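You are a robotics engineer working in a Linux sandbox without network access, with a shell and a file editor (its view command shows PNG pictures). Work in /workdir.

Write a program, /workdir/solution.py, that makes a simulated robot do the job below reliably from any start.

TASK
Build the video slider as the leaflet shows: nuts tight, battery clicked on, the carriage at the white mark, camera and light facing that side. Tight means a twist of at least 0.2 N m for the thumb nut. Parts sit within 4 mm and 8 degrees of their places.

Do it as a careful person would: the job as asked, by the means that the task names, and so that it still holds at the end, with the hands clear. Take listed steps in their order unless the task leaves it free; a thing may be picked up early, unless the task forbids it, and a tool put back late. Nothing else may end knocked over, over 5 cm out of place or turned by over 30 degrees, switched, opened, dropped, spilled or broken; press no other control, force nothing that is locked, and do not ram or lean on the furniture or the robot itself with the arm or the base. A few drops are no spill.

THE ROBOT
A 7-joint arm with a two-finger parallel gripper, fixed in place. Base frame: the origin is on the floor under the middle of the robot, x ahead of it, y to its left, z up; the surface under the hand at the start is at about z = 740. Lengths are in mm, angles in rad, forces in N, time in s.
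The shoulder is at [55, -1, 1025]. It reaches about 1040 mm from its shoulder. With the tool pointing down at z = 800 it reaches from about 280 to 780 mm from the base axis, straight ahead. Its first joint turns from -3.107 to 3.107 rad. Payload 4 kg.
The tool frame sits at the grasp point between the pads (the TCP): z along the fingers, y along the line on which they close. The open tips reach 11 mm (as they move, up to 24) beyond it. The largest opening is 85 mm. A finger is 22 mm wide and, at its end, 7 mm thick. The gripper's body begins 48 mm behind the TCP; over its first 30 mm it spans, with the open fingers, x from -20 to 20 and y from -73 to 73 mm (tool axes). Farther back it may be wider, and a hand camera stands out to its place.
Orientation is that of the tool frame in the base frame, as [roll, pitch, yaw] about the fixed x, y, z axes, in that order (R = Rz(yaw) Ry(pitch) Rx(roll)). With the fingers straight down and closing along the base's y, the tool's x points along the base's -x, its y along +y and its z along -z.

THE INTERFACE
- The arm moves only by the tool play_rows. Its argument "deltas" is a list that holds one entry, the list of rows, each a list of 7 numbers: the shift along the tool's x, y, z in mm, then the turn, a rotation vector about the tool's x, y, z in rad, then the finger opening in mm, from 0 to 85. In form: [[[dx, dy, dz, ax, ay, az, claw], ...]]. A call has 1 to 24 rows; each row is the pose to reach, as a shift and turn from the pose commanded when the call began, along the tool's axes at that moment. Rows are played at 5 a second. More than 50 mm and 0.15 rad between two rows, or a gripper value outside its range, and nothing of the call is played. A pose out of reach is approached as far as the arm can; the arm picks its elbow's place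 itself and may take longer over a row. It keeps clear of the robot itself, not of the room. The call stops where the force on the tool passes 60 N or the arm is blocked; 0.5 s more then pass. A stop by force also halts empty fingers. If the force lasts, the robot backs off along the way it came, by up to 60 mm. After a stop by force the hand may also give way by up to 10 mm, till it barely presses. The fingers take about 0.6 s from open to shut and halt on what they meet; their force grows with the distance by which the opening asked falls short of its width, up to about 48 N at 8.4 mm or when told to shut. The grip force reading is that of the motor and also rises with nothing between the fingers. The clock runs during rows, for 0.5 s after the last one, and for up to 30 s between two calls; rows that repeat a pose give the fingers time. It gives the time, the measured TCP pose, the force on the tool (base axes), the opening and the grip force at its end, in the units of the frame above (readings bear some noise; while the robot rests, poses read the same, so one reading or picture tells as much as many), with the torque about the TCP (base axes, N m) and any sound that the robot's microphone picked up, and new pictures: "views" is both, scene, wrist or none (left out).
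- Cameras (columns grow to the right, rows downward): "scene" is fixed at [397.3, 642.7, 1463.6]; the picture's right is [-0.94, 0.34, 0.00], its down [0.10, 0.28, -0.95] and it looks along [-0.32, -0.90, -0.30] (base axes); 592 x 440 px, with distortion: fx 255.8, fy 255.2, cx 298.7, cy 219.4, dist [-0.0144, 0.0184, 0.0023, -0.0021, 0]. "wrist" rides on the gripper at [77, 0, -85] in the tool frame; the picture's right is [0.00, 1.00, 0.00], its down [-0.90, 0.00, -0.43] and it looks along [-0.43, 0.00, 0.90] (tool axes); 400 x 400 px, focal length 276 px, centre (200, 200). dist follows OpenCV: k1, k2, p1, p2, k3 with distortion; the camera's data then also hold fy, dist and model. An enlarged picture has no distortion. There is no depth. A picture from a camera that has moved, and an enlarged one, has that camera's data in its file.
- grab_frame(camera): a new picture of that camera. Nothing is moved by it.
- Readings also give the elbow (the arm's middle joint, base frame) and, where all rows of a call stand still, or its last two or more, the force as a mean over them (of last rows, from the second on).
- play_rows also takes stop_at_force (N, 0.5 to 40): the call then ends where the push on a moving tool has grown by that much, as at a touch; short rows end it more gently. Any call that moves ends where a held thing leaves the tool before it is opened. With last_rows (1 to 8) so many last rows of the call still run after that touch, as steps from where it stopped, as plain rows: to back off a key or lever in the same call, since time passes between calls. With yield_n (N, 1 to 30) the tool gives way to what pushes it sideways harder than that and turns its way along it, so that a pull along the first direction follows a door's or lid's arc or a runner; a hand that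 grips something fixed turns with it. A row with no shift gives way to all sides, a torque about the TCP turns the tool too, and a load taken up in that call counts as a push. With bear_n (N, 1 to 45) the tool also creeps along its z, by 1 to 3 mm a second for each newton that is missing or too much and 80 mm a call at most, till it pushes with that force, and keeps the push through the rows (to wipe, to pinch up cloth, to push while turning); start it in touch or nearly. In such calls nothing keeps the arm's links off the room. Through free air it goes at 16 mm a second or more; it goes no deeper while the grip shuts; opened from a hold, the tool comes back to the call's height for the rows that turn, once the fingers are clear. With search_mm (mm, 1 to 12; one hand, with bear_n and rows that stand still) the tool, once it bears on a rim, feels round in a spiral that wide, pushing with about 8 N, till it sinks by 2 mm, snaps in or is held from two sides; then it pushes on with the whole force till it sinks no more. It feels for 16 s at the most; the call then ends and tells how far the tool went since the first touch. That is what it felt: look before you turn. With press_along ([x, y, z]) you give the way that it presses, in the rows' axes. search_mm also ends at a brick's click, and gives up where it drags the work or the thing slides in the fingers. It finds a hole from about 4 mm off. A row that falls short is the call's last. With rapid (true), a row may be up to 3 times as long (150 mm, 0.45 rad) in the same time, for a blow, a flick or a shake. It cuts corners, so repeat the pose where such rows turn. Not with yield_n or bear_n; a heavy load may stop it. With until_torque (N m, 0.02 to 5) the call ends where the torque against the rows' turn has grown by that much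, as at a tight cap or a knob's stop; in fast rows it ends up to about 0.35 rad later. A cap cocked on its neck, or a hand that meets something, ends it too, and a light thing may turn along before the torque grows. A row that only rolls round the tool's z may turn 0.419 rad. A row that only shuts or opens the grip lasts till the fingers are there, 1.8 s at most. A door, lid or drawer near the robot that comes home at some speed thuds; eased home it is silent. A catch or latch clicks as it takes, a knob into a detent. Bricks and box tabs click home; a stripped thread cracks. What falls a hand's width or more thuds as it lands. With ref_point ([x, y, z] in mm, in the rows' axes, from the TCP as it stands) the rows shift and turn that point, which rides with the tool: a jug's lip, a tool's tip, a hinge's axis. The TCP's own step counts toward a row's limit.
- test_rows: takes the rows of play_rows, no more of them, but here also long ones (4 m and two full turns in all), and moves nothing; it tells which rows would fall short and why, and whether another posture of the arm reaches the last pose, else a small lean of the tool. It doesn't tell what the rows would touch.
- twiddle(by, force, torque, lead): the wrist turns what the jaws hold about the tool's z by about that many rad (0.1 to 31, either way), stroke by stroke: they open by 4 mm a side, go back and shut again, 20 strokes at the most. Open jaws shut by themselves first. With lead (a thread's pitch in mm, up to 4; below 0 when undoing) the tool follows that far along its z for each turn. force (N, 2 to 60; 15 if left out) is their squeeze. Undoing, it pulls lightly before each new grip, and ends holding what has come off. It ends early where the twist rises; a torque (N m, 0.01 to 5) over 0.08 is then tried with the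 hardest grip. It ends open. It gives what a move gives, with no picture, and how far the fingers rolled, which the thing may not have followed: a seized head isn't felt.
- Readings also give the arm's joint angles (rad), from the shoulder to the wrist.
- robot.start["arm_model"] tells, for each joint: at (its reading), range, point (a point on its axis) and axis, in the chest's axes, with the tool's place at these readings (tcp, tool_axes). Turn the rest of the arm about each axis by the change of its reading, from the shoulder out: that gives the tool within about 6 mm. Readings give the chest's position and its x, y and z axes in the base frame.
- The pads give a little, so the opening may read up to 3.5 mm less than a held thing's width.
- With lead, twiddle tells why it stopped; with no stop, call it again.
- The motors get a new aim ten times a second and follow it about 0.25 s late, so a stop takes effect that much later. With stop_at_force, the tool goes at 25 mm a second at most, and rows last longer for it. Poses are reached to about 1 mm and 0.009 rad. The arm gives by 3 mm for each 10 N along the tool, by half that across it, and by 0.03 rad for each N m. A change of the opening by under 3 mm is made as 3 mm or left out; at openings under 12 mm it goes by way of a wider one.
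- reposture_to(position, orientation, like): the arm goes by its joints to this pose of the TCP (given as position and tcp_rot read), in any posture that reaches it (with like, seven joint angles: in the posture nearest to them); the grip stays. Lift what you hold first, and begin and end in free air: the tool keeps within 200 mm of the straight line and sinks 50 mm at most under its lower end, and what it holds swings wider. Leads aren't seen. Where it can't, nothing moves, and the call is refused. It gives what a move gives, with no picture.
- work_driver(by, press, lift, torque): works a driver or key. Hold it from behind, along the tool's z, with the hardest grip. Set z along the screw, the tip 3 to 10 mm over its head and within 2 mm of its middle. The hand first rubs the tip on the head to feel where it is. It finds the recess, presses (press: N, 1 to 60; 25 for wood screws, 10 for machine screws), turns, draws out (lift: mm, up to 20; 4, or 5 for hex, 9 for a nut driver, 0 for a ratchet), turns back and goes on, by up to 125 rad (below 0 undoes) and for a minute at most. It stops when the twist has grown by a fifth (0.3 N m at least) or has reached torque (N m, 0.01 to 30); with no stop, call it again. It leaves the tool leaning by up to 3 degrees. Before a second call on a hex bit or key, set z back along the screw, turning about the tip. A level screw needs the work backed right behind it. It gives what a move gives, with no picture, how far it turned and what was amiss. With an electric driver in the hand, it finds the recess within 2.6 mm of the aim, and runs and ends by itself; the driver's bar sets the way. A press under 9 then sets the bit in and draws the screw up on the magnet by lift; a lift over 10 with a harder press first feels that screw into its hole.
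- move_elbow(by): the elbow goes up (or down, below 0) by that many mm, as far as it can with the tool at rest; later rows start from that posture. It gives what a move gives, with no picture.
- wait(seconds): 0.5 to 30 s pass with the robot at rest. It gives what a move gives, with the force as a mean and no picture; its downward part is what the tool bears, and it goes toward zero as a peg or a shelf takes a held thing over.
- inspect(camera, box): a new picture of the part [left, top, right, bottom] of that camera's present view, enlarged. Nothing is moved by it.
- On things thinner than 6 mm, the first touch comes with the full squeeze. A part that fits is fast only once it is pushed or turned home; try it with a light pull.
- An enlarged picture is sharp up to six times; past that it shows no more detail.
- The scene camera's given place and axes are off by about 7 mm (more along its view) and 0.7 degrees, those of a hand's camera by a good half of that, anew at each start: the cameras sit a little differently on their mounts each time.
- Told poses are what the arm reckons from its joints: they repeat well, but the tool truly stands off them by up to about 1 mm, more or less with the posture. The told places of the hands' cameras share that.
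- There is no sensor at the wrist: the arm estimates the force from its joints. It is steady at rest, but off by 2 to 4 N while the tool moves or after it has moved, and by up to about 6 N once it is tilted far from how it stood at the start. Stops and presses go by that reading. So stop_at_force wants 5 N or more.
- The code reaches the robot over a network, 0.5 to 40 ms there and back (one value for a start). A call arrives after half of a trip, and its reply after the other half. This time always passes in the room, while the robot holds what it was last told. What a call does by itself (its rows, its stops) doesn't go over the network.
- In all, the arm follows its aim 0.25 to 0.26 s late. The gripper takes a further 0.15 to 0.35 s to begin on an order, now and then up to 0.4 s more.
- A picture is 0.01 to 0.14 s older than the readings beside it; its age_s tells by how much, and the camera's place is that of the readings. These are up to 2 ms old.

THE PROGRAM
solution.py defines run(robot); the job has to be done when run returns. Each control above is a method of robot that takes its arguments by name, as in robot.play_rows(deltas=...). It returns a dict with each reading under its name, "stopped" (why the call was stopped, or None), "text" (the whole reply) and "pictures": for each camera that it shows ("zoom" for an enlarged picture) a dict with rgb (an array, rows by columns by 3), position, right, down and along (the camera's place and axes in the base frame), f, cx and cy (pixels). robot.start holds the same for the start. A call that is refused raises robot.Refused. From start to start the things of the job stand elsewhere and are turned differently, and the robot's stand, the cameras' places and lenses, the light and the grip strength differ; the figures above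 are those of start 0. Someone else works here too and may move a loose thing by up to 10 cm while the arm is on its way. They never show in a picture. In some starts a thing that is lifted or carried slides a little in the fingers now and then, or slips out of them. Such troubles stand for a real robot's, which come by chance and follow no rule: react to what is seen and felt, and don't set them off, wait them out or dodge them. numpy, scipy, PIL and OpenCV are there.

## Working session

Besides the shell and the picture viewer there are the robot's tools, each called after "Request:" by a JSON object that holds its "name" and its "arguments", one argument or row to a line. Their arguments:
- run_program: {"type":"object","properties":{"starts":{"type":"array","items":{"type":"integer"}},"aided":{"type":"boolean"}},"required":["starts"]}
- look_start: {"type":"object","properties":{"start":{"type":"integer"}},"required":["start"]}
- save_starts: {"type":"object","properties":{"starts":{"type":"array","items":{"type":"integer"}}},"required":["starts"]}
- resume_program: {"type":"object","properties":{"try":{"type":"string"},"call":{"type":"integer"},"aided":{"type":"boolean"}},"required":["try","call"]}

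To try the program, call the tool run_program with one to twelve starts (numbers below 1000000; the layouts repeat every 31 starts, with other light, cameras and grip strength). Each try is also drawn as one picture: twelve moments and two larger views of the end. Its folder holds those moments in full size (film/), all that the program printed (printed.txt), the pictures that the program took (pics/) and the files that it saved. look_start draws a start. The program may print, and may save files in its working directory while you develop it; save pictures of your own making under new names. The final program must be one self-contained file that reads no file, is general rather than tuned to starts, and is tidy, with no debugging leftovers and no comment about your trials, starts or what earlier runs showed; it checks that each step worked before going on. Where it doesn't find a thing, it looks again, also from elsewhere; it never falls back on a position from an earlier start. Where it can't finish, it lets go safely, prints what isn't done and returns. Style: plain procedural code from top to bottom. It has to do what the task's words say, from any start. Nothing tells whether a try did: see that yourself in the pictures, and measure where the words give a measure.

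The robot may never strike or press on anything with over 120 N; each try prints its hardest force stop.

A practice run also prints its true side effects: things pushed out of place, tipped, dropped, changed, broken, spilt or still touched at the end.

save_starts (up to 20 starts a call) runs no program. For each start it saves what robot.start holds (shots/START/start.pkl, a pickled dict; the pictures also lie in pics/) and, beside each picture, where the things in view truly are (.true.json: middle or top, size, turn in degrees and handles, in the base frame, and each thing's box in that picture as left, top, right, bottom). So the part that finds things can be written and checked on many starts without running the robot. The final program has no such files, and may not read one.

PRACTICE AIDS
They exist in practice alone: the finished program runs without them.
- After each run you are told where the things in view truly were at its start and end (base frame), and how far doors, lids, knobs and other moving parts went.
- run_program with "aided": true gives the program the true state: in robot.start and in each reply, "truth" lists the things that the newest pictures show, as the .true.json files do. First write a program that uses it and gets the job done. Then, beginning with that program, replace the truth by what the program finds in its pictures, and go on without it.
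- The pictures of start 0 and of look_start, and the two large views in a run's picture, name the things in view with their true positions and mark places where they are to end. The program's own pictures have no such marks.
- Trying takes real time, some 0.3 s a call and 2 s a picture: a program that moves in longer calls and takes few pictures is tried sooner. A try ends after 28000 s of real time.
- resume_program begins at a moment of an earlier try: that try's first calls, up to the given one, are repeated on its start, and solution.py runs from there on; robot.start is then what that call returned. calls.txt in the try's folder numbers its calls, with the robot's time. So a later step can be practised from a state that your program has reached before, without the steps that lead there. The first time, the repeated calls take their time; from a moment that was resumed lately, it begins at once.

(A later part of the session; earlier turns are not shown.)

View /workdir/tmp/a.png

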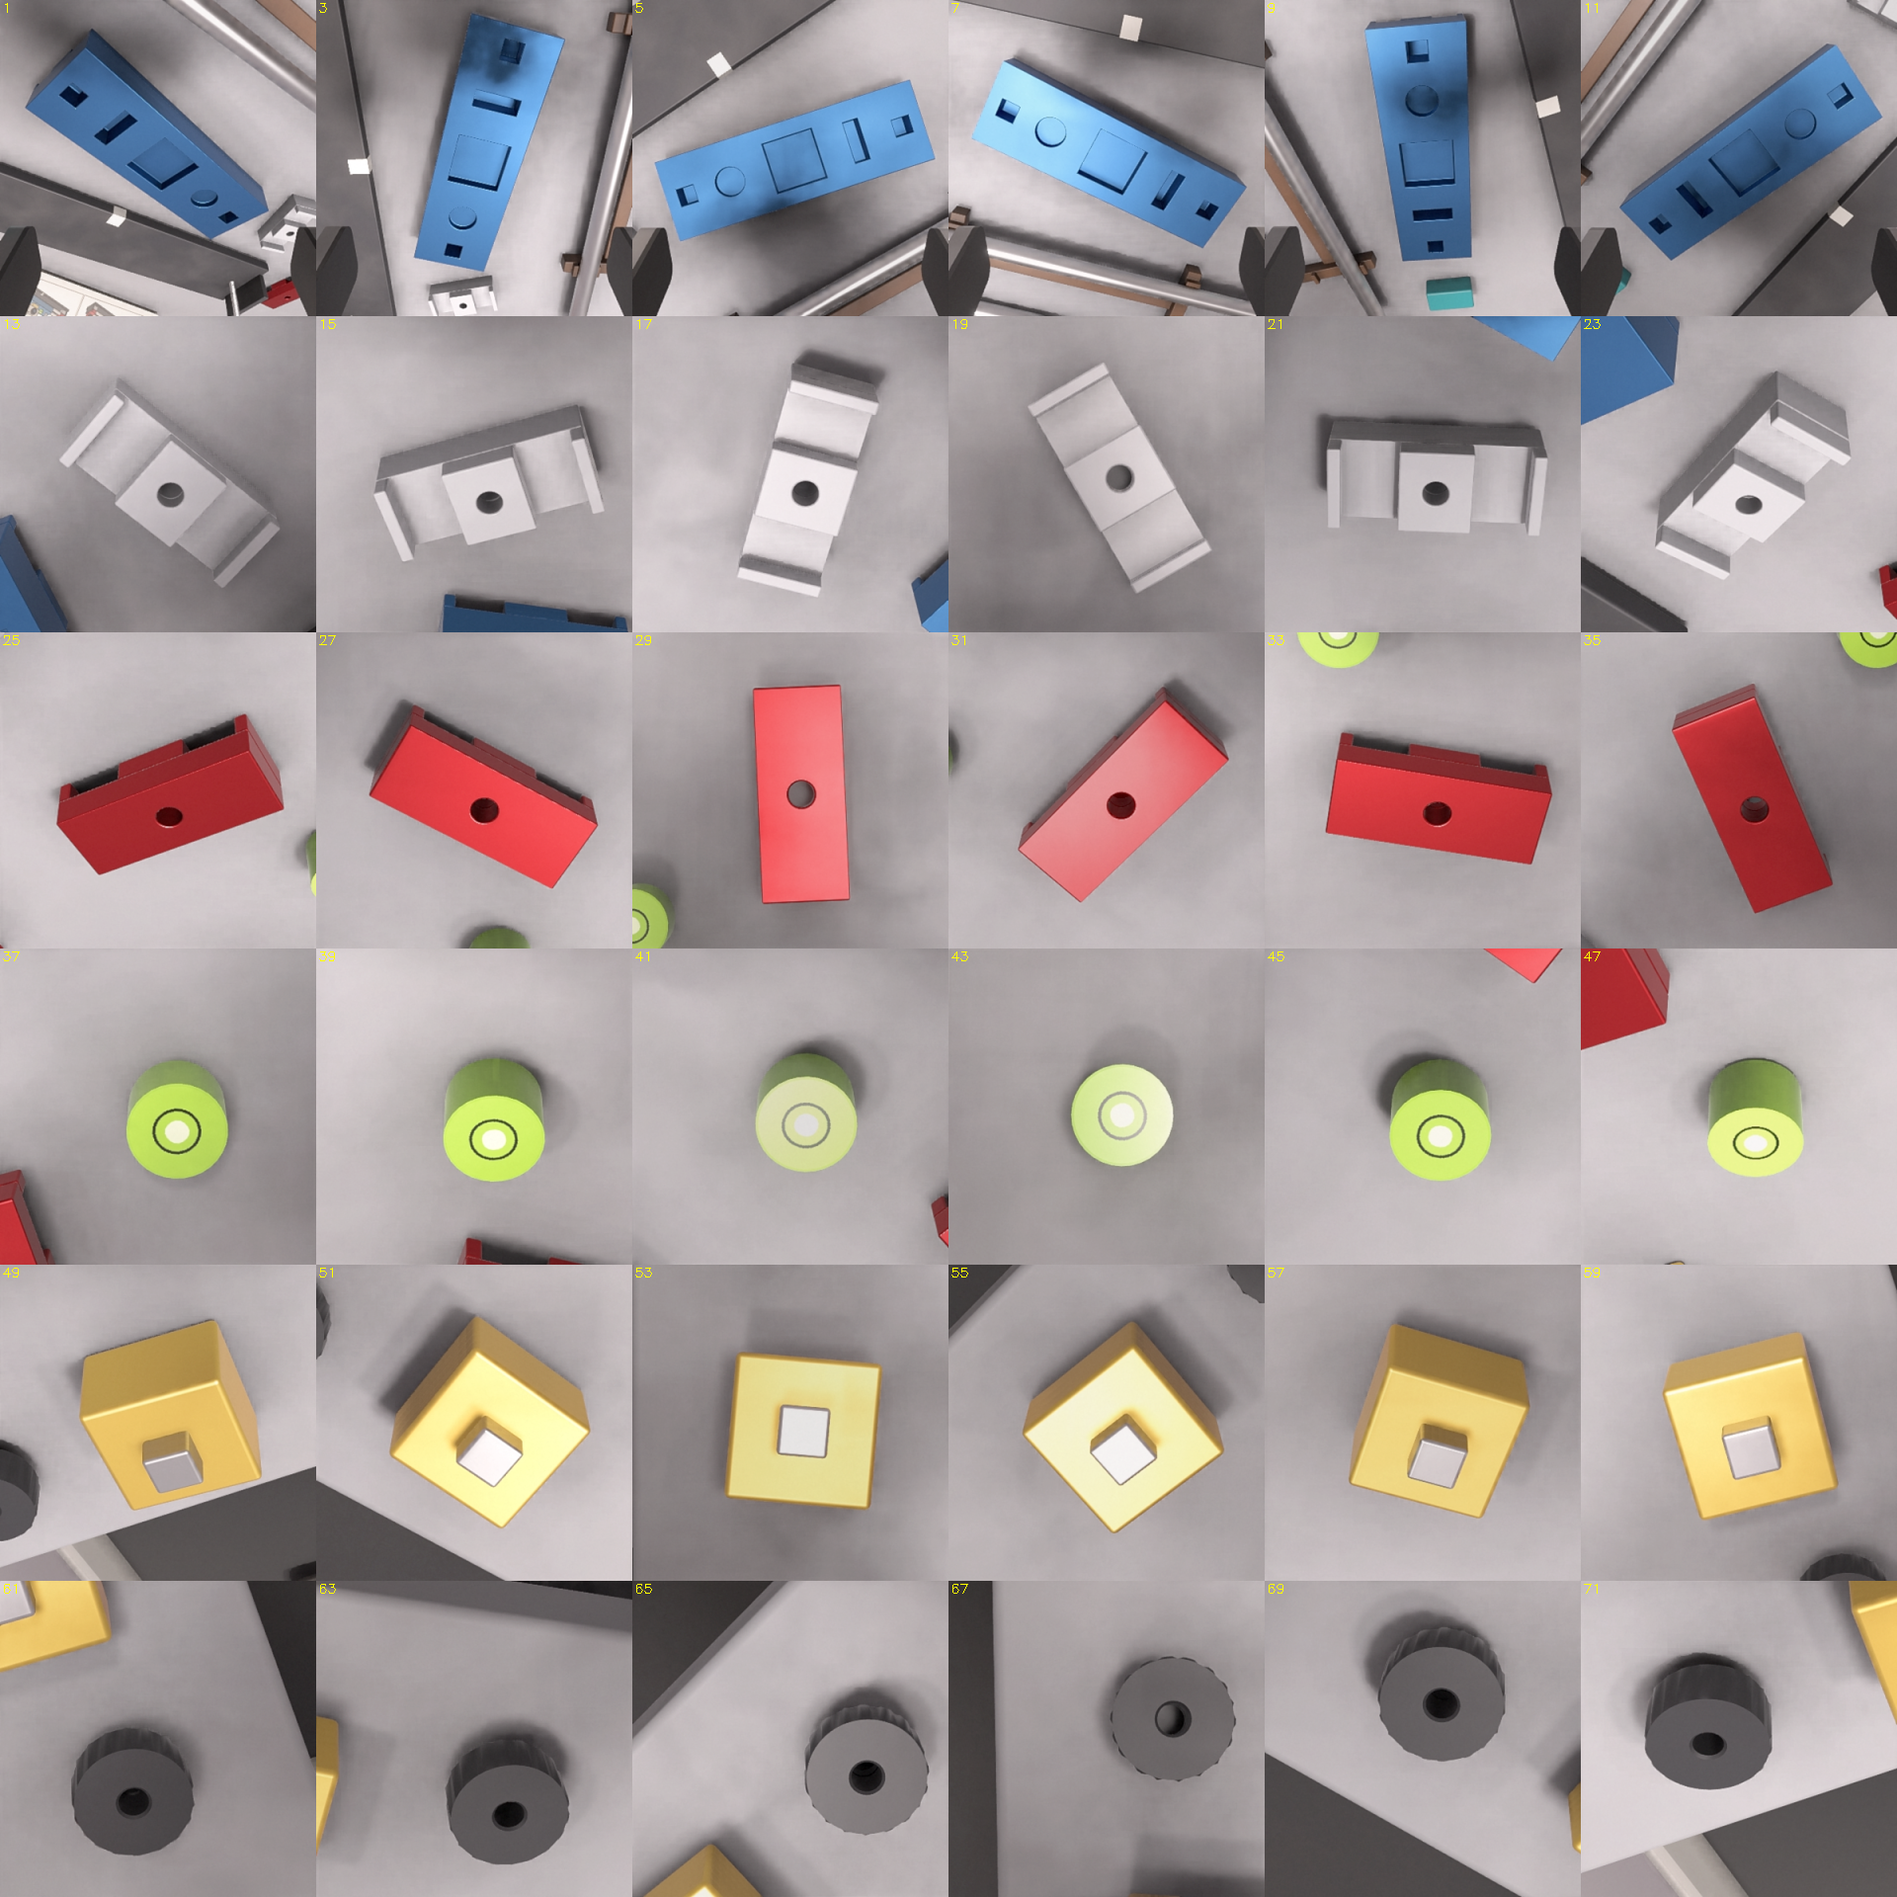

